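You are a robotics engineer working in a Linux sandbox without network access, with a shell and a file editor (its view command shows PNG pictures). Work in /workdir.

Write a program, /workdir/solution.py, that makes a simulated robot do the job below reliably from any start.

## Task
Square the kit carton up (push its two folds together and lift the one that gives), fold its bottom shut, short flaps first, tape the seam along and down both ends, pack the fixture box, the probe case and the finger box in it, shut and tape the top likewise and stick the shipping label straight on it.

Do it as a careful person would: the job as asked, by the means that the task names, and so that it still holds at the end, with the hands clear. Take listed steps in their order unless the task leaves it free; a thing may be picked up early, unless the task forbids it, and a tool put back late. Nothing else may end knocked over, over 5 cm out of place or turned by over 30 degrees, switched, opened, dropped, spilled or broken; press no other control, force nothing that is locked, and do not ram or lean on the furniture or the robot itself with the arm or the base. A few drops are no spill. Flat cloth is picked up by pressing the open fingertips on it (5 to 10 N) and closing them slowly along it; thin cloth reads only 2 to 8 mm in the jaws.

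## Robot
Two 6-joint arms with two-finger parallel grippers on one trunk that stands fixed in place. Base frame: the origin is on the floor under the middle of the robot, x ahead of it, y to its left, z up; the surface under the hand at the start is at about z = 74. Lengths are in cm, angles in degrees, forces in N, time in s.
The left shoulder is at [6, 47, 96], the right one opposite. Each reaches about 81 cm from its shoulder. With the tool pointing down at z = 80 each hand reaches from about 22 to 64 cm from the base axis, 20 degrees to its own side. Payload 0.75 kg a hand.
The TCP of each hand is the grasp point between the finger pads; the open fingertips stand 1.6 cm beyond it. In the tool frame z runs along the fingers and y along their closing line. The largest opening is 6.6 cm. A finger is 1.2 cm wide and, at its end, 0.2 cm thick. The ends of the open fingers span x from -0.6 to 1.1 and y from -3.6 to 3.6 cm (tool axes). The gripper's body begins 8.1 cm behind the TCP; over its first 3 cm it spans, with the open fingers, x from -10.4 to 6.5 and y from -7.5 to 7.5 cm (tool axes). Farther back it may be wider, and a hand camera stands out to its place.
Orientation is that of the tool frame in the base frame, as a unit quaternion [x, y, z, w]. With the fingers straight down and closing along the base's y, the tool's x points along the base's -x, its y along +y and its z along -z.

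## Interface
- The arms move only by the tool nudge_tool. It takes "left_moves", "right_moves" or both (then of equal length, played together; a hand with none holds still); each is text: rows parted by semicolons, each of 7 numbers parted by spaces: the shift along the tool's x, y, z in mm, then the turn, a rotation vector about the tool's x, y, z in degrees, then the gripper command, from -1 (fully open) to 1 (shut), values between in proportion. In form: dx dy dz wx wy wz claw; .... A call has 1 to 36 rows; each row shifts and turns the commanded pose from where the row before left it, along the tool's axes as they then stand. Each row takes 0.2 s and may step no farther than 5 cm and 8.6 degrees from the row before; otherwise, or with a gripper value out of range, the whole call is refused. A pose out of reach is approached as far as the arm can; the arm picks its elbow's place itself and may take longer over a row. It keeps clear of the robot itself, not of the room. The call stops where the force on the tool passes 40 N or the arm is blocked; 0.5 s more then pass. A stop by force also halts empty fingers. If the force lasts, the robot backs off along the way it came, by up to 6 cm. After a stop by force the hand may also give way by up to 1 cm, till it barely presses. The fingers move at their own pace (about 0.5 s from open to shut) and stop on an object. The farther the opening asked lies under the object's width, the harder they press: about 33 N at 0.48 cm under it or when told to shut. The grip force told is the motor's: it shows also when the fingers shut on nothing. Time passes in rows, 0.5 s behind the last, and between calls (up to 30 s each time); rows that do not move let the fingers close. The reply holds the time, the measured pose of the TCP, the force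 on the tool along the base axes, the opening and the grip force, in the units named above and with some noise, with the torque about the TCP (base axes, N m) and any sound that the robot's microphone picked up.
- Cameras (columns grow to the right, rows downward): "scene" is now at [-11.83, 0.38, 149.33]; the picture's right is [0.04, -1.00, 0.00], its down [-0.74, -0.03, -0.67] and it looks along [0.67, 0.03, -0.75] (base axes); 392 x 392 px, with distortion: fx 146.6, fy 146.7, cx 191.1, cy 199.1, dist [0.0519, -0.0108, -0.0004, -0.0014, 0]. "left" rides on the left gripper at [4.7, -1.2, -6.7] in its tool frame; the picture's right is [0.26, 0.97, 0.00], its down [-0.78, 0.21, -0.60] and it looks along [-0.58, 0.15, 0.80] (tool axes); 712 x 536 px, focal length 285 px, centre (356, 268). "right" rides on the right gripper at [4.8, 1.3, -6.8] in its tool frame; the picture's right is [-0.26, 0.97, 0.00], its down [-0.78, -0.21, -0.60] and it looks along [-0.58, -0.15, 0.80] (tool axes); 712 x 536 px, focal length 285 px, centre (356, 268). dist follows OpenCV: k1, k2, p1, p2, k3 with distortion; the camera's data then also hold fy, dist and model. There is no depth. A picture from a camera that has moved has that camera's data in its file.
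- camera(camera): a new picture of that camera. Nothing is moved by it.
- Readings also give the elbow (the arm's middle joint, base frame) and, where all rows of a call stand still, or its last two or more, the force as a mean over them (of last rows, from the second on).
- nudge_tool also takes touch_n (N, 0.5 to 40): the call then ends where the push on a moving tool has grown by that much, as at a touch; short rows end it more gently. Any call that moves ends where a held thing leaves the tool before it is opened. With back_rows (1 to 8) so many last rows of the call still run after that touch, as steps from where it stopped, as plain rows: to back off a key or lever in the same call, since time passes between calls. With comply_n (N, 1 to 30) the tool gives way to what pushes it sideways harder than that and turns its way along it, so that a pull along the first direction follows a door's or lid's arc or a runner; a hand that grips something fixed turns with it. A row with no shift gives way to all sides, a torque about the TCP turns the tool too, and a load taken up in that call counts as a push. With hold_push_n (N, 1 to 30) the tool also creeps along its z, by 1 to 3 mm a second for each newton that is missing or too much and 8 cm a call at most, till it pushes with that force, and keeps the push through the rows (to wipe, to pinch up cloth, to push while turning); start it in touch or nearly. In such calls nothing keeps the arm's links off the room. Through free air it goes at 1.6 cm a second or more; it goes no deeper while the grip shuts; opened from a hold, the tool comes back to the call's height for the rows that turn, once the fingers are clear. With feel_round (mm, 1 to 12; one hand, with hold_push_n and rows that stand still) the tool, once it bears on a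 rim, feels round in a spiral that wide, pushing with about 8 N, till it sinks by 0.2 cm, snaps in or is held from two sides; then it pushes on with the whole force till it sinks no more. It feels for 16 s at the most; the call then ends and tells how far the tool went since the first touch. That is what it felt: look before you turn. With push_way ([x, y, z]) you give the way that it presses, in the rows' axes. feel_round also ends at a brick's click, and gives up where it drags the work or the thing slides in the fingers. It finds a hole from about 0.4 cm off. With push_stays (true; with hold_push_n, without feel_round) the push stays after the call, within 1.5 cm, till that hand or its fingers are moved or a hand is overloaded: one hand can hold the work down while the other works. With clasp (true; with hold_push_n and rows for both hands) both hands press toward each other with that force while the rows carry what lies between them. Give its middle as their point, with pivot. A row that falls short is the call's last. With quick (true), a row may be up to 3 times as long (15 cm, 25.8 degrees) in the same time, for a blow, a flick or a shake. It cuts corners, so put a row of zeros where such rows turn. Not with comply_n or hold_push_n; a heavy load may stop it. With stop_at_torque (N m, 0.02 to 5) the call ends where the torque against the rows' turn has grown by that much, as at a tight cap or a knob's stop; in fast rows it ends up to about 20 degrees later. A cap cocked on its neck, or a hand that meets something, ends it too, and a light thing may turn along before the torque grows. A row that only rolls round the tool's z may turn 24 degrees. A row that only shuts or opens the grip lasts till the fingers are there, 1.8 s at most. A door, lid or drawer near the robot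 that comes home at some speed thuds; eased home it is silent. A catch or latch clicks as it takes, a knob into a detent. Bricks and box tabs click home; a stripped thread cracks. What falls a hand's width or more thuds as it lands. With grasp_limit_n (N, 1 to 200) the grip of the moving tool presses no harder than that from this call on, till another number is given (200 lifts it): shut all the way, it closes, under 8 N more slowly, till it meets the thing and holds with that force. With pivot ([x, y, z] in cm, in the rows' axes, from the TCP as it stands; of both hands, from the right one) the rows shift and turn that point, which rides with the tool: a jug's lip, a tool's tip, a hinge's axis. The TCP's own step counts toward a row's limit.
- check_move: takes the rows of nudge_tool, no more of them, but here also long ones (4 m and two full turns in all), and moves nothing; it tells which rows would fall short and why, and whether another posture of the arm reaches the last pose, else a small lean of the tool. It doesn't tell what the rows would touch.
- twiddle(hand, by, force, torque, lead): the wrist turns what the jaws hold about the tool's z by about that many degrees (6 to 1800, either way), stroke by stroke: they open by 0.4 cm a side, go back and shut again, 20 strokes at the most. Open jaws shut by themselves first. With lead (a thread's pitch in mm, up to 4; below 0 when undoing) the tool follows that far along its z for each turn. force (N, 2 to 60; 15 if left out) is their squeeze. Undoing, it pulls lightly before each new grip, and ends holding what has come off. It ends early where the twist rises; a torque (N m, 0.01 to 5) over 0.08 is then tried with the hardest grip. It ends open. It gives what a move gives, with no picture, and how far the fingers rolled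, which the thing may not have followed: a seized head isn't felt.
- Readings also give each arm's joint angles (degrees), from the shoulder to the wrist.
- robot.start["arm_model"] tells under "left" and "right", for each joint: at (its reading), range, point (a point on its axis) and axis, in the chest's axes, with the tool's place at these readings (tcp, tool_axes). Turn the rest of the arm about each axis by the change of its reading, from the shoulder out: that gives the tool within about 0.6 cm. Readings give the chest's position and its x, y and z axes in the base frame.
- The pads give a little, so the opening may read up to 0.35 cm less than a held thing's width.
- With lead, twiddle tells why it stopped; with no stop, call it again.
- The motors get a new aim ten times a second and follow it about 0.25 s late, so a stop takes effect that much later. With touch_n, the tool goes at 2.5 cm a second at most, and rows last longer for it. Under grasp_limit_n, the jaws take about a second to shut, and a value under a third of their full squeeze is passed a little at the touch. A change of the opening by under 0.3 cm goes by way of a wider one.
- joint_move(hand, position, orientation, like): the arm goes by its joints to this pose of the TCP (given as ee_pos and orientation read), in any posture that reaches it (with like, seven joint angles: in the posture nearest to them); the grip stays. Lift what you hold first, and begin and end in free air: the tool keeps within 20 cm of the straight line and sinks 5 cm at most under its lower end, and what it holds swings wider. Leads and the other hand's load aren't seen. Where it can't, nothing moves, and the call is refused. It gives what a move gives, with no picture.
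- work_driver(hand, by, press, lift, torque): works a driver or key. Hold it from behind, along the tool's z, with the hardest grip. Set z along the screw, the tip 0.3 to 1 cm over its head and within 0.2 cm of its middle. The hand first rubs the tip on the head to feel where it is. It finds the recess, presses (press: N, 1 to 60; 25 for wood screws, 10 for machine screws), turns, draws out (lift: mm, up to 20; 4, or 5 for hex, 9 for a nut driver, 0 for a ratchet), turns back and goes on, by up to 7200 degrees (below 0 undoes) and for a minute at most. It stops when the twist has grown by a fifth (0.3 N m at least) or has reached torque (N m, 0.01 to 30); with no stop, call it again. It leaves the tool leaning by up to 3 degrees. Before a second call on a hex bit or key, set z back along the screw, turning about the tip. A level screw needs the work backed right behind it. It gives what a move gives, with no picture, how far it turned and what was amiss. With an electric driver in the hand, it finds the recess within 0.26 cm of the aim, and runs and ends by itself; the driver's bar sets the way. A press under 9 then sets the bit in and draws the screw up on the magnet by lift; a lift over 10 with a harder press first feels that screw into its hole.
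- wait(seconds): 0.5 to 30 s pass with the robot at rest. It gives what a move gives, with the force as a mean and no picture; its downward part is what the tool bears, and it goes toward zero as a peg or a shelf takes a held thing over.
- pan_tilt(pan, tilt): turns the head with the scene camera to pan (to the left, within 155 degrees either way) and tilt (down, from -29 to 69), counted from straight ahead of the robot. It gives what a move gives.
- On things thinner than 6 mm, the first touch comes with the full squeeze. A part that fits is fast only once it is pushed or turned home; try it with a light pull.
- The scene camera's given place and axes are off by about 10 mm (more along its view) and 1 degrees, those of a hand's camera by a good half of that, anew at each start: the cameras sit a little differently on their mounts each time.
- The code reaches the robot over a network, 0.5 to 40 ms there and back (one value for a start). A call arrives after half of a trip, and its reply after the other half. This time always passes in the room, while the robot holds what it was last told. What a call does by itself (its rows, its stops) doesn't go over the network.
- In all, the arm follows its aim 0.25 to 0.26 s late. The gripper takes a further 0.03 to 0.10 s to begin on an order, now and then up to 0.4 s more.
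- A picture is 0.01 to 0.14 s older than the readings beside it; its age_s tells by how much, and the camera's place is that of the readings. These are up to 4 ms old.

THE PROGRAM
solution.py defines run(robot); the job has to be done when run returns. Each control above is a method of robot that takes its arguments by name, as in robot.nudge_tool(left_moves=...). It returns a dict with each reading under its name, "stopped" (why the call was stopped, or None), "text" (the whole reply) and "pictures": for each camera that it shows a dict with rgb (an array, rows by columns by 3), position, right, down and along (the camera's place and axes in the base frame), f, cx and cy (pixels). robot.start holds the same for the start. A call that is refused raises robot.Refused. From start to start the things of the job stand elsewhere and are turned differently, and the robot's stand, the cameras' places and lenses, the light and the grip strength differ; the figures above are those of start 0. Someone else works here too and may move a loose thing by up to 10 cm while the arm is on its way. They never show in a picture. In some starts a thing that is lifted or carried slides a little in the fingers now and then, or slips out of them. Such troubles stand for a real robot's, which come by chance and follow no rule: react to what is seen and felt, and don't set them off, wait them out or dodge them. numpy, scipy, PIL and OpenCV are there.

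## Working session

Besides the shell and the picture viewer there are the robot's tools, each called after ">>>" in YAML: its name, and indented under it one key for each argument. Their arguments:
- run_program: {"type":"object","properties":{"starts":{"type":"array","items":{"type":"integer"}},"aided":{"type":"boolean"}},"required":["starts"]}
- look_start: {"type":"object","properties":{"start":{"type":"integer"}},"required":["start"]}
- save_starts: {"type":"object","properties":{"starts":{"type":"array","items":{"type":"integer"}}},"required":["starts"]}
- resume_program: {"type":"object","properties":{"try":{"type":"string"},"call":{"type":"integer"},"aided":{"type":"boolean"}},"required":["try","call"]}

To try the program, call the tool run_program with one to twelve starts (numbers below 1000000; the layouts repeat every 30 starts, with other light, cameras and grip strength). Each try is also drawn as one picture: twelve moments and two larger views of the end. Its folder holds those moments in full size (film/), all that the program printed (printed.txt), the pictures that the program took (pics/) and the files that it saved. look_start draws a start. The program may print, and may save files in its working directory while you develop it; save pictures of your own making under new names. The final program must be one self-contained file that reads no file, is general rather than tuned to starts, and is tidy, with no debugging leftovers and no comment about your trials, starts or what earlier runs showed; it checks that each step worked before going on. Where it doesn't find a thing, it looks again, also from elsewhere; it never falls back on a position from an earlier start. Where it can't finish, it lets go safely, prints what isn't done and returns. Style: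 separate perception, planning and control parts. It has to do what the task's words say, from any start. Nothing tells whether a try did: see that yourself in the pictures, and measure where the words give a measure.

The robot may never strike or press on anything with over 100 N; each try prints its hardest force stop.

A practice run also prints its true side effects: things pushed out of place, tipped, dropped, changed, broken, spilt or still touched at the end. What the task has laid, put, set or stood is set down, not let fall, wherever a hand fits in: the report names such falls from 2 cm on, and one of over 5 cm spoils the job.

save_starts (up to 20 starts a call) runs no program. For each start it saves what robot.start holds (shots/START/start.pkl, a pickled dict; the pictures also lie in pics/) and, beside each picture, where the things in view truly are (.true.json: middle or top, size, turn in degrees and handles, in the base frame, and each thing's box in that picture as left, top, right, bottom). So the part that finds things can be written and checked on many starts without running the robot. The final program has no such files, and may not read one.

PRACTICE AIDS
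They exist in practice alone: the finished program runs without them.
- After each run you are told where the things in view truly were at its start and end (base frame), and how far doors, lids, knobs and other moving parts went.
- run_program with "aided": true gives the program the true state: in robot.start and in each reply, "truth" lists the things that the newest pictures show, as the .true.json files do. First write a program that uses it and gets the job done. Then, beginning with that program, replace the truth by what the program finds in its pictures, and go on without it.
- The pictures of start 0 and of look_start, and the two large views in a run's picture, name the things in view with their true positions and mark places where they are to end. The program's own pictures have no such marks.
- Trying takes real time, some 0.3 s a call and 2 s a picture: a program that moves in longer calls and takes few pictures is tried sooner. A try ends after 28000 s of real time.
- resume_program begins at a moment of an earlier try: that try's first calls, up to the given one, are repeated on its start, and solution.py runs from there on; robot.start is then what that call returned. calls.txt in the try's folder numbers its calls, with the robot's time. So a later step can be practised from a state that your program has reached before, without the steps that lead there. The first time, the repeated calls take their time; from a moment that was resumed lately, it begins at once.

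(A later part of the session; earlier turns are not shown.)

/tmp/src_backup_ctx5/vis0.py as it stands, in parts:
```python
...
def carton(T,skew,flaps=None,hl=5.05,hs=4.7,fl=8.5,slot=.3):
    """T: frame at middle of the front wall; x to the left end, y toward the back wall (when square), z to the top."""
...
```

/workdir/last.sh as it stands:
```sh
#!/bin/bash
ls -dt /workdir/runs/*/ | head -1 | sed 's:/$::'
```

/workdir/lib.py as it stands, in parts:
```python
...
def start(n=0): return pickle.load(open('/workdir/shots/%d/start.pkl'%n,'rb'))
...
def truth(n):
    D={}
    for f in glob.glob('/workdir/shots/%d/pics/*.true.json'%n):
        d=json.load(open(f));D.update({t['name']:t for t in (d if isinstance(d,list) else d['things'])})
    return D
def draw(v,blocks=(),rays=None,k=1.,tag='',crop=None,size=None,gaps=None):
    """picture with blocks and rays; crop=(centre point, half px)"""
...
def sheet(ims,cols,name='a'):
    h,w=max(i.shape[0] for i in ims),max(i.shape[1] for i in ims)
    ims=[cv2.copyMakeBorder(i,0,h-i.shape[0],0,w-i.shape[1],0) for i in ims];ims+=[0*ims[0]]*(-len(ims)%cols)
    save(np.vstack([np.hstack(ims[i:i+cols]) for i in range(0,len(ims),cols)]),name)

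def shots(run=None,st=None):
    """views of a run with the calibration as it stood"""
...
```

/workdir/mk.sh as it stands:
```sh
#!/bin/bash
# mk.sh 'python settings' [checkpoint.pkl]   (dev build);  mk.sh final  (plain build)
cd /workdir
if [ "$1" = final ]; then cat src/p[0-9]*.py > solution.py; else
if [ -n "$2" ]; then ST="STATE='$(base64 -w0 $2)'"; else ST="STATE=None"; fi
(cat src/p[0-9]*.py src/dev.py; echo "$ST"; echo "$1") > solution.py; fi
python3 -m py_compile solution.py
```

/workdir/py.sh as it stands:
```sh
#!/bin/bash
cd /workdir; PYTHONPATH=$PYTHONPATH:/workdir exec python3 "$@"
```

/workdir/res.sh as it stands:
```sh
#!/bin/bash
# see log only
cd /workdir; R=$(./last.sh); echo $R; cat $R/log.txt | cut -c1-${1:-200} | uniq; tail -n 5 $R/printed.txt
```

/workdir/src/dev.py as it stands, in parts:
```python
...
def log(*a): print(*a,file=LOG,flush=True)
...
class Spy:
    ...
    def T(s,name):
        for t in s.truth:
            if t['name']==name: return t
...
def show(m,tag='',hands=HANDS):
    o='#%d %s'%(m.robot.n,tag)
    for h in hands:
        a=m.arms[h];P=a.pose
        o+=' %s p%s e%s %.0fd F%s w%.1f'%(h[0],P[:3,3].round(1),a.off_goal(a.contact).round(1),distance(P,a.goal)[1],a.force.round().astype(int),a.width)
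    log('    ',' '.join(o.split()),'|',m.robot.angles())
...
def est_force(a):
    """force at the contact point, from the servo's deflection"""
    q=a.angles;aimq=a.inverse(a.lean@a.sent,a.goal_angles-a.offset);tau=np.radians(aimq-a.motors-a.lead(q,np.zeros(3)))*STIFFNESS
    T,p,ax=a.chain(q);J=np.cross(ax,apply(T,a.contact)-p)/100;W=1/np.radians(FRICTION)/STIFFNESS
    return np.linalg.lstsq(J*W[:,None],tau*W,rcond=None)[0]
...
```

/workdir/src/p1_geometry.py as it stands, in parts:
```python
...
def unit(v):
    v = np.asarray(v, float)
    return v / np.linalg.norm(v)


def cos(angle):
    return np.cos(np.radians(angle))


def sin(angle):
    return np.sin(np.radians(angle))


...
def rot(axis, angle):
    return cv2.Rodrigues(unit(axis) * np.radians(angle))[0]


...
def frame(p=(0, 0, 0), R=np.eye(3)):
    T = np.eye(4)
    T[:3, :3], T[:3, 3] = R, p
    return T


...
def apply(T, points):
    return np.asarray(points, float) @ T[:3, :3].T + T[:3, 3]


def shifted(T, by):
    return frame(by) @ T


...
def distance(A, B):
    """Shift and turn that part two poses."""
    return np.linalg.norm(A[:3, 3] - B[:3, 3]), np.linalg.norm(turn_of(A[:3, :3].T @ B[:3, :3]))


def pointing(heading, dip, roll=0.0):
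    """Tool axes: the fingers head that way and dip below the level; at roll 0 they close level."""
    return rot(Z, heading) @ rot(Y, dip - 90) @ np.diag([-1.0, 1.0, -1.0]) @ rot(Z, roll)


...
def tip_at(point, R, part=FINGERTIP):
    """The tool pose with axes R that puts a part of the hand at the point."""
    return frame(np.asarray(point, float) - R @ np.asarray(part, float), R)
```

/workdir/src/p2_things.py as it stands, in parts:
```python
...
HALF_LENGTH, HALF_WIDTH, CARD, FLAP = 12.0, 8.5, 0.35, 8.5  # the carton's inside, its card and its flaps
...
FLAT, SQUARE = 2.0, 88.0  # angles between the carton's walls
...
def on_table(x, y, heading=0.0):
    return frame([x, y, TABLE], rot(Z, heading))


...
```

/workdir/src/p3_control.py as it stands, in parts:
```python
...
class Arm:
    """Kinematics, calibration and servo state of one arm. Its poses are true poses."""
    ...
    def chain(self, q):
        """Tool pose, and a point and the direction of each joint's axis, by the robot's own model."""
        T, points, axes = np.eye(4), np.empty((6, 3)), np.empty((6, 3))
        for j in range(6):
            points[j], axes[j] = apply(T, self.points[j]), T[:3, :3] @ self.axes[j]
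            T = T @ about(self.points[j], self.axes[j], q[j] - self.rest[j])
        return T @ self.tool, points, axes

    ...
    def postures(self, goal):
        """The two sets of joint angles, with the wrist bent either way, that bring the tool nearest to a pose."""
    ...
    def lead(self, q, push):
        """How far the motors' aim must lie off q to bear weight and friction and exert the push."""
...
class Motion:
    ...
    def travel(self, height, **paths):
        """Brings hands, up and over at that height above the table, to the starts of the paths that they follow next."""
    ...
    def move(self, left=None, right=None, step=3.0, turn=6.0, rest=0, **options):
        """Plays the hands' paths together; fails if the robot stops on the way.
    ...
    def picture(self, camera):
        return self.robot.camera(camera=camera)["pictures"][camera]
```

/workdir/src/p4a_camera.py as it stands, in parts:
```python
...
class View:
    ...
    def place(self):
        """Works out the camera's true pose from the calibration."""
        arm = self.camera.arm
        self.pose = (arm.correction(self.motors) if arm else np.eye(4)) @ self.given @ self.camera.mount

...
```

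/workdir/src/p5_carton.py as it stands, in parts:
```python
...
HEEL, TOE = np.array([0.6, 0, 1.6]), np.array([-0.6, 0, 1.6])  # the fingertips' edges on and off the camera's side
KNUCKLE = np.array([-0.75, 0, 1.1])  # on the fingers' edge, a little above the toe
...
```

```bash
cd /workdir && cat > v/s3.py <<'E'
from lib import *
ims=[]
for r,ns in ((0,[135]),(12,[360,399]),(25,[438,384,371])):
    V=shots('runs/072_start%d'%r)
    ims+=[draw(v,k=.62,tag=(r,v.n)) for v in V if v.n in ns]
sheet(ims,3)
E
./py.sh v/s3.py
```

```text
(no output)
```

View /workdir/v/a.png

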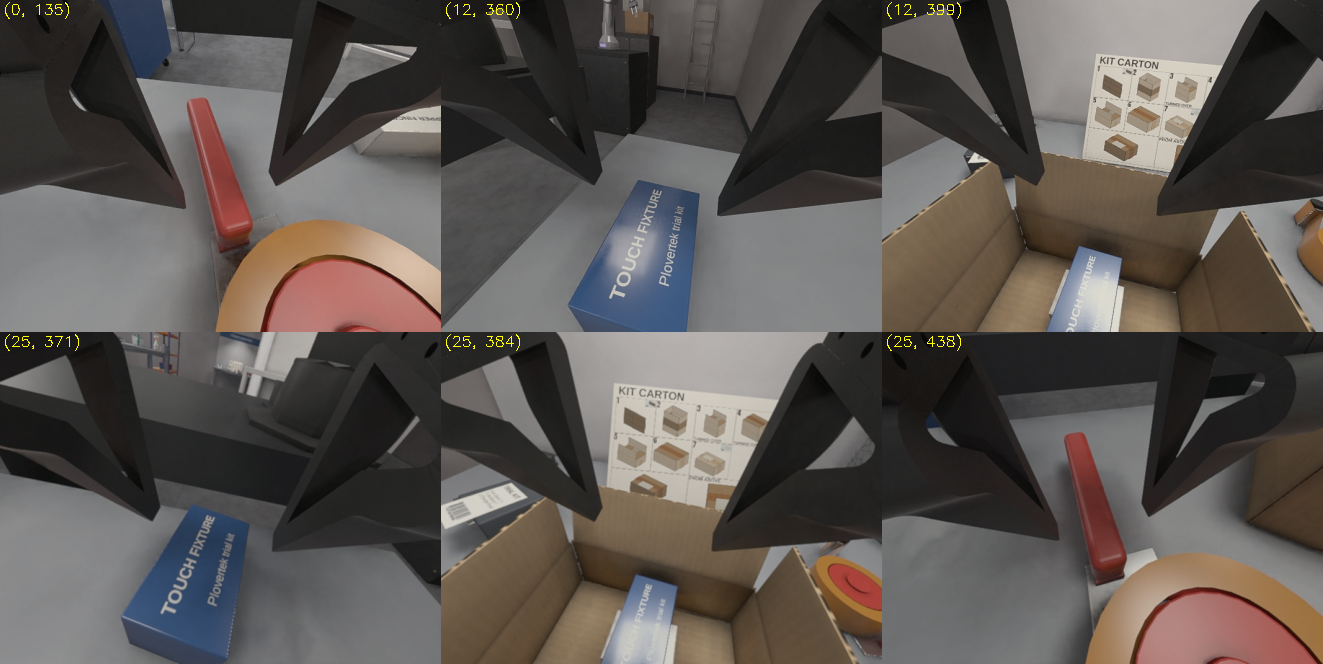

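```bash
cd /workdir && sed -n '/STEP 11/,/STEP 12/p' runs/072_start12/log.txt | cut -c1-200; grep -A3 "STEP 1 " runs/072_start7/log.txt | head -8 | cut -c1-250;  grep -B1 -A2 "refused" runs/072_start12/log.txt | cut -c1-250; sed -n 73,77p runs/072_start12/calls.txt; cat > v/s3.py <<'E'
from lib import *
V=[v for v in shots('runs/072_start12') if v.n in(404,405,422,423)]
print([v.n for v in shots('runs/072_start12') if 399<v.n<425])
sheet([draw(v,crop=(apply(v.carton.place,[0,0,9]),170),size=350,tag=v.n) for v in V],4)
E
./py.sh v/s3.py
```

```text
STEP 11 fold the top's short flaps call 405 t=748
  #412 fit 1 1.00 scene [-0.27 -0.02]
  #423 fit 2 0.93 (37.4 -10.5) 46.6 t3 sh88 [88 89 92 92] [-16 -16 92 92] | bb=90 bt=-15 fb=90 ft=-15 lb=90 lt=92 lw=88 rt=76 [ 37.4 -10.1  79.2]
STEP 12 shut and tape the top call 423 t=786
STEP 1 square the carton up call 38 t=80
  #46 fit 1 1.00 scene [-0.03  0.  ]
   #50 ! stopped in row 3 (left hand): the arm was blocked (hand on something outside); the commanded pose is now the measured one
FAIL a move was stopped (stopped in row 3 (left hand): the arm was blocked (hand on something outside); the commanded pose is now the measured one)
--
STEP 1 square the carton up call 54 t=102
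  #62 fit 1 1.00 scene [0.18 0.22]
   #66 ! stopped in row 3 (left hand): the arm was blocked (hand on something outside); the commanded pose is now the measured one
STEP 2 stand it bottom up call 73 t=143
FAIL the robot refused a move (it found no way there; nothing moved)
     #75 l p[ 43.1 9.1 100.4] e[ 0. -0.3 -0.3] 0d F[ 6 -5 -1] w0.0 r p[ 33.4 -19.5 109.4] e[-10.1 2.1 7.8] 75d F[3 2 2] w6.6 | bb=-5 fb=1 lw=81 rb=41 [44.7 -6.1 82.8]
STEP 2 stand it bottom up call 79 t=152
73 143.3 s camera
74 145.1 s nudge_tool
75 148.3 s joint_move
76 150.0 s nudge_tool
77 150.8 s nudge_tool
[404, 405, 412, 422, 423]
```

View /workdir/v/a.png

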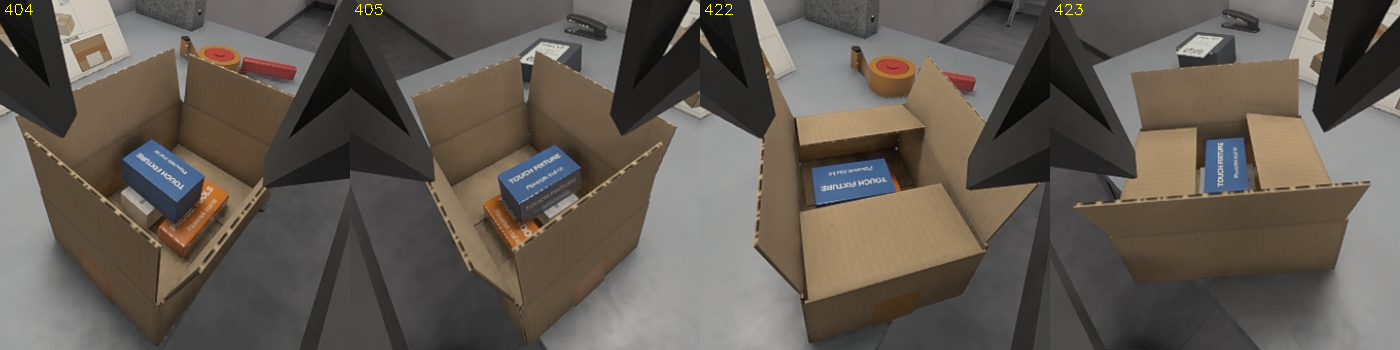

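```bash
cd /workdir && cat > v/x2.py <<'E'
def square_up(m, carton, ready):
    def hands(angle, force, place, dip=74, lift=0):
        low = np.array([0, HALF_LENGTH, CARD])
        high = low + rot(X, -lift) @ [0, -2 * HALF_LENGTH - 2 * HALF_WIDTH * cos(angle), 2 * HALF_WIDTH * sin(angle)]
        squeeze = force * place[:3, :3] @ unit(high - low)
        fold = low + [0, 1.2 * sin(dip) + angle / 90 * CARD, np.interp(angle, [20, 40], [-CARD, -0.1])]
        left = place @ tip_at(fold, pointing(-90, dip), HEEL)
        right = place @ tip_at(high + 0.3 * Z, pointing(90, np.interp(angle, [20, 90], [78, 92])), KNUCKLE)
        return (left, squeeze * [1, 1, 0] - np.interp(angle, [0, 20, 40], [4, 3, 0]) * Z), (right, -squeeze)
    first = FLAT
    floor = carton.place @ frame(HALF_WIDTH * cos(carton.shear) * Y)
    (left, _), (right, _), along = *hands(first, 0, floor), floor[:3, 1]
    m.travel(22, left=shifted(left, 2 * (Z - along)), right=shifted(right, 2 * (Z + along)))
    def sh(t):
        m.picture('scene');show(m,t);log('      lead',[np.round(distance(a.sent,a.reading),1) for a in m.arms.values()],[est_force(a).round(1) for a in m.arms.values()])
    m.move(shifted(left, 2 * Z + 0.8 * along), shifted(right, 2 * Z - along), step=0.8)
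    for F in (8,11,14,17):
        m.move((shifted(left, 0.6 * along), -3 * Z), shifted(right, -0.6 * along), step=0.5)
        m.move(*hands(first, 6, floor), step=0.3)
        m.move(*hands(first, F, floor), step=0.3);sh(('push',F))
        m.move(*hands(6, F, floor), step=0.3);sh('6')
        if m.robot.T('kit carton left wall')['now']>3.5: break
    for angle,f in ((12,F),(20,F),(30,min(F,12)),(45,7)): m.move(*hands(angle, f, floor), step=0.3);sh(angle)
    raise Done
TRIES=1
E
./mk.sh "$(cat v/x2.py)" runs/072_start7/ck_1.pkl
```

```text
(no output)
```

>>> resume_program:
  try: "072_start7"
  call: 38
  aided: true

```text
start 7: the program ran to its end; ended at 121 s after 40 calls; force stops 0; side effects: none; picture: runs/073_start7/film.png
truly, at the start (base frame, cm): kit carton middle [50.5, 0.9, 74.2], turned -107.0 degrees; fixture box middle [37.4, 24.1, 76.2], turned 35.0 degrees; kit carton inside top [46.3, 2.2, 82.8], turned -107.0 degrees; probe case middle [49.2, 35.2, 75.4], turned 172.0 degrees; finger box middle [37.7, -31.3, 75.7], turned -65.0 degrees; shipping label middle [66.0, 27.9, 81.5], turned -69.0 degrees; kit carton back bottom flap middle [36.6, -12.6, 75.2], turned to 0.0 degrees (shut 90.0, open 0.0); kit carton left bottom flap middle [42.9, 6.9, 74.9], turned to 0.0 degrees (shut 90.0, open 0.0); kit carton front bottom flap middle [41.6, 3.6, 74.2], turned to 0.0 degrees (shut 90.0, open 0.0); kit carton back wall middle [45.6, -15.4, 75.2], turned to 178.0 degrees (shut 90.0, open 0.0); kit carton left wall middle [51.6, 4.3, 74.9], turned to 2.0 degrees (shut 90.0, open 0.0); kit carton back top flap middle [54.6, -18.1, 75.2], turned to 0.0 degrees (shut 90.0, open 0.0); kit carton front top flap middle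 [59.5, -1.8, 74.2], turned to 0.0 degrees (shut 90.0, open 0.0); kit carton left top flap middle [60.2, 1.7, 74.9], turned to 0.0 degrees (shut 90.0, open 0.0); label feeder middle [68.4, 28.9, 77.7], turned -69.0 degrees
truly, at the end (base frame, cm): kit carton middle [46.9, -5.5, 74.2], turned -111.0 degrees; fixture box middle [37.4, 24.1, 76.2], turned 35.0 degrees; kit carton inside top [42.7, -3.9, 82.8], turned -111.0 degrees; probe case middle [49.2, 35.2, 75.4], turned 172.0 degrees; finger box middle [36.1, -36.5, 75.7], turned -43.0 degrees; shipping label middle [66.0, 27.9, 81.5], turned -69.0 degrees; kit carton back wall middle [41.0, -21.4, 75.2], turned to 178.0 degrees (shut 90.0, open 0.0); kit carton left wall middle [48.1, -2.2, 74.9], turned to 2.0 degrees (shut 90.0, open 0.0); kit carton back top flap middle [49.7, -24.7, 75.2], turned to 0.0 degrees (shut 90.0, open 0.0); kit carton left bottom flap middle [39.7, 1.0, 74.9], turned to 0.0 degrees (shut 90.0, open 0.0); kit carton left top flap middle [56.6, -5.3, 74.9], turned to 0.0 degrees (shut 90.0, open 0.0); kit carton back bottom flap middle [32.2, -18.1, 75.2], turned to 0.0 degrees (shut 90.0, open 0.0); kit carton front bottom flap middle [38.1, -2.2, 74.2], turned to 0.1 degrees (shut 90.0, open 0.0); kit carton front top flap middle [55.7, -8.8, 74.2], turned to 0.1 degrees (shut 90.0, open 0.0); label feeder middle [68.4, 28.9, 77.7], turned -69.0 degrees; red tape gun middle [64.1, -39.2, 76.9], turned 13.0 degrees
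truly, parts that move: kit carton back bottom flap turns from 90 (shut) to 0 (open) degrees: 0 at the start, 0 to 0 on the way, 0 at the end; kit carton left bottom flap turns from 90 (shut) to 0 (open) degrees: 0 at the start, 0 to 0 on the way, 0 at the end; kit carton front bottom flap turns from 90 (shut) to 0 (open) degrees: 0 at the start, 0 to 0.1 on the way, 0.1 at the end; kit carton back wall turns from 90 (shut) to 0 (open) degrees: 178 at the start, 178 to 178 on the way, 178 at the end; kit carton left wall turns from 90 (shut) to 0 (open) degrees: 2 at the start, 2 to 2 on the way, 2 at the end; kit carton back top flap turns from 90 (shut) to 0 (open) degrees: 0 at the start, 0 to 0 on the way, 0 at the end; kit carton front top flap turns from 90 (shut) to 0 (open) degrees: 0 at the start, 0 to 0.1 on the way, 0.1 at the end; kit carton left top flap turns from 90 (shut) to 0 (open) degrees: 0 at the start, 0 to 0 on the way, 0 at the end
```

```bash
cd /workdir && ./res.sh 220
```

```text
/workdir/runs/073_start7
STEP 1 square the carton up call 38 t=0
     #50 ('push', 8) l p[54.7 13.2 75.7] e[ 0. -0. -0.] 1d F[-5 11 5] w6.6 r p[ 42.1 -27.2 76.6] e[0.2 0.7 0.5] 1d F[-9 -9 5] w6.6 | lw=2 [48.2 -6.8 74.7]
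      lead [array([4.2, 3.6]), array([1.8, 2.3])] [array([-3. , -7. , -5.1]), array([ 2.8,  6.3, -1. ])]
     #52 6 l p[52.5 10. 75.7] e[-2.2 -3.2 0. ] 3d F[-6 4 4] w6.6 r p[ 42.3 -26.1 78. ] e[0.4 1.8 0.6] 2d F[-1 -1 -3] w6.6 | lw=2 [ 46.  -10.2  74.7]
      lead [array([1.1, 1.1]), array([1.8, 2.4])] [array([-0.6,  0.8, -0.1]), array([ 1.5,  0.4, -1. ])]
     #56 ('push', 11) l p[51.8 9. 75.8] e[-2.9 -4.2 0.2] 3d F[-2 2 2] w6.6 r p[ 42.3 -25.7 76.8] e[0.5 2.2 0.7] 3d F[-4 -2 1] w6.6 | lw=2 [ 45.1 -11.2  74.8]
      lead [array([1.2, 1.5]), array([1.2, 1.6])] [array([ 0.6, -0.9, -0.7]), array([0.9, 0.7, 2. ])]
     #58 6 l p[51.6 8.9 75.8] e[-3. -4.3 0.1] 4d F[-3 1 1] w6.6 r p[ 42.4 -25.6 78.1] e[0.5 2.3 0.8] 3d F[ 0 -1 -4] w6.6 | lw=2 [ 45.  -11.4  74.8]
      lead [array([1.2, 1.5]), array([1.9, 2.7])] [array([ 0.8, -0.6, -0.4]), array([ 2.1,  0.5, -2.5])]
     #62 ('push', 14) l p[51.3 8.3 75.7] e[-3.3 -4.9 0.1] 4d F[ 9 -4 4] w6.6 r p[ 42.4 -25.2 77.2] e[0.5 2.8 1. ] 3d F[-4 -2 1] w6.6 | lw=2 [ 45.2 -12.   74.7]
      lead [array([1.6, 1.5]), array([1.2, 1.7])] [array([-1.3, -0.2, -0.8]), array([1.6, 0.9, 0.4])]
     #64 6 l p[51.3 8.3 75.7] e[-3.3 -4.9 0.1] 4d F[0 2 2] w6.6 r p[ 42.5 -25. 78.4] e[0.7 2.9 1.1] 4d F[ 0 -1 -5] w6.6 | lw=2 [ 45.2 -12.   74.7]
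      lead [array([1.6, 1.6]), array([1.9, 2.1])] [array([-1.3, -0.2, -0.6]), array([-0.5, -1.3,  0.1])]
     #68 ('push', 17) l p[50.2 6.9 75.9] e[-4.5 -6.3 0.2] 6d F[-10 6 2] w6.6 r p[ 42.5 -24.6 77.3] e[0.6 3.4 1.2] 4d F[-4 -1 1] w6.6 | lw=2 [ 44.  -13.4  74.6]
      lead [array([1.4, 1.6]), array([1.2, 1.8])] [array([ 0.7, -1.2,  0.4]), array([1.5, 0.5, 1.9])]
     #70 6 l p[50.1 6.9 75.9] e[-4.6 -6.3 0.2] 6d F[0 0 1] w6.6 r p[ 42.7 -24.4 78.6] e[0.8 3.5 1.3] 5d F[ 1 -1 -4] w6.6 | lw=2 [ 44.  -13.4  74.6]
      lead [array([1.5, 1.7]), array([1.9, 2.3])] [array([ 1.3, -1.7,  0.2]), array([-0.6, -1.1,  1.6])]
     #72 12 l p[50.1 6.9 75.9] e[-4.6 -6.4 0.2] 6d F[2 0 0] w6.6 r p[ 42.5 -24.3 80.2] e[0.5 3.3 1.2] 4d F[ 0 -1 -4] w6.6 | lw=2 [ 44.  -13.4  74.6]
      lead [array([1.5, 1.8]), array([2. , 2.3])] [array([ 1.4, -1.6,  0.1]), array([-1.2, -0.5,  2.9])]
     #74 20 l p[50.1 6.9 75.7] e[-4.6 -6.4 0.1] 6d F[ 8 -4 2] w6.6 r p[ 42.5 -23.6 82.4] e[0.3 3.4 1.1] 4d F[-1 0 -4] w6.6 | lw=2 [ 44.  -13.4  74.7]
      lead [array([1.7, 1.6]), array([1.9, 2.4])] [array([-0.7,  1. ,  2. ]), array([ 0.4, -0.1,  0.7])]
     #76 30 l p[51.1 8.6 75.8] e[-3.7 -4.7 -0. ] 5d F[ 2 -2 -1] w6.6 r p[ 42.6 -23.2 84.7] e[-0. 2.5 0.6] 3d F[ 1 -1 -4] w6.6 | lw=2 [ 44.  -13.4  74.7]
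      lead [array([2.5, 2.6]), array([1.9, 2.5])] [array([1.2, 0.4, 0.2]), array([ 0.3, -0. ,  1.1])]
     #78 45 l p[52.5 10.5 76. ] e[-2.2 -2.8 0. ] 3d F[ 4 -2 -3] w6.6 r p[ 43.2 -21.5 87.9] e[-0.2 1.6 0.3] 2d F[-4 -5 1] w6.6 | lw=2 [ 44.  -13.4  74.7]
      lead [array([2.7, 2.7]), array([1.1, 1.2])] [array([ 1.3, -0. ,  2.3]), array([ 0.6, -0.6, -0.8])]
calls 78 t 120.9 cpu 1
```

```bash
cd /workdir && cat > v/s3.py <<'E'
from lib import *
for n in range(30):
    st=start(n);t=truth(n)['kit carton'];P=on_table(*t['centre'][:2],t['yaw']+90);o=[]
    for h,T,f in (('left',P@tip_at([0,13.2,0],pointing(-90,74),HEEL),-Y),('right',P@tip_at([0,-29,1.2],pointing(90,78),KNUCKLE),Y)):
        a=Arm(h,st);q=a.postures(T)[0];F=P[:3,:3]@f
        o.append(distance(a.chain(q+a.lead(q,22*F))[0],a.chain(q)[0])[0])
    print(n,t['centre'][:2],t['yaw']+90,np.round(o,1),end=' | ' if n%3<2 else '\n')
E
./py.sh v/s3.py; grep -h "blocked" runs/0[0-5]*/log.txt | cut -c1-150 | sort | uniq -c | sort -rn | head -5
```

```text
0 [48.0, 3.5] 0.0 [7.4 6.5] | 1 [43.0, 3.5] 0.0 [6.3 5.4] | 2 [44.2, 4.8] 0.0 [6.4 5.8]
3 [48.0, 3.5] 0.0 [7.4 6.5] | 4 [48.0, 3.5] 0.0 [7.4 6.5] | 5 [48.0, 3.5] 0.0 [7.4 6.5]
6 [48.0, -1.5] 0.0 [8.  6.1] | 7 [50.5, 0.9] -17.0 [10.4  5.3] | 8 [48.0, 3.5] 0.0 [7.4 6.5]
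9 [43.0, 8.5] 0.0 [5.7 6. ] | 10 [39.9, 7.1] -1.0 [5.4 5.2] | 11 [39.0, 8.5] -1.0 [5.1 5.3]
12 [48.0, -1.5] 0.0 [8.  6.1] | 13 [46.0, 7.2] 0.0 [6.5 6.4] | 14 [38.0, 3.5] 0.0 [5.5 4.5]
15 [48.0, 8.5] 0.0 [6.8 7. ] | 16 [43.0, 3.5] 0.0 [6.3 5.4] | 17 [49.8, 2.8] -6.0 [8.6 6.1]
18 [43.0, 3.5] 0.0 [6.3 5.4] | 19 [48.0, 3.5] 0.0 [7.4 6.5] | 20 [43.0, 8.5] 0.0 [5.7 6. ]
21 [48.0, 3.5] 0.0 [7.4 6.5] | 22 [48.0, 3.5] 0.0 [7.4 6.5] | 23 [48.0, 3.5] 0.0 [7.4 6.5]
24 [43.0, 8.5] 0.0 [5.7 6. ] | 25 [38.0, 3.5] 0.0 [5.5 4.5] | 26 [43.0, 8.5] 0.0 [5.7 6. ]
27 [43.0, 8.5] 0.0 [5.7 6. ] | 28 [48.0, 3.5] 0.0 [7.4 6.5] | 29 [43.0, 8.5] 0.0 [5.7 6. ]
      1    #75 ! stopped in row 18 (left hand): the arm was blocked (hand on something outside); the commanded pose is now the measured one
      1    #74 ! stopped in row 15 (left hand): the arm was blocked (hand on something outside); the commanded pose is now the measured one
      1    #73 ! stopped in row 6 (left hand): the arm was blocked (hand on something outside); the commanded pose is now the measured one
      1    #19 ! stopped in row 6 (right hand): the arm was blocked (hand on something outside); the commanded pose is now the measured one
      1    #18 ! stopped in row 6 (right hand): the arm was blocked (hand on something outside); the commanded pose is now the measured one
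```

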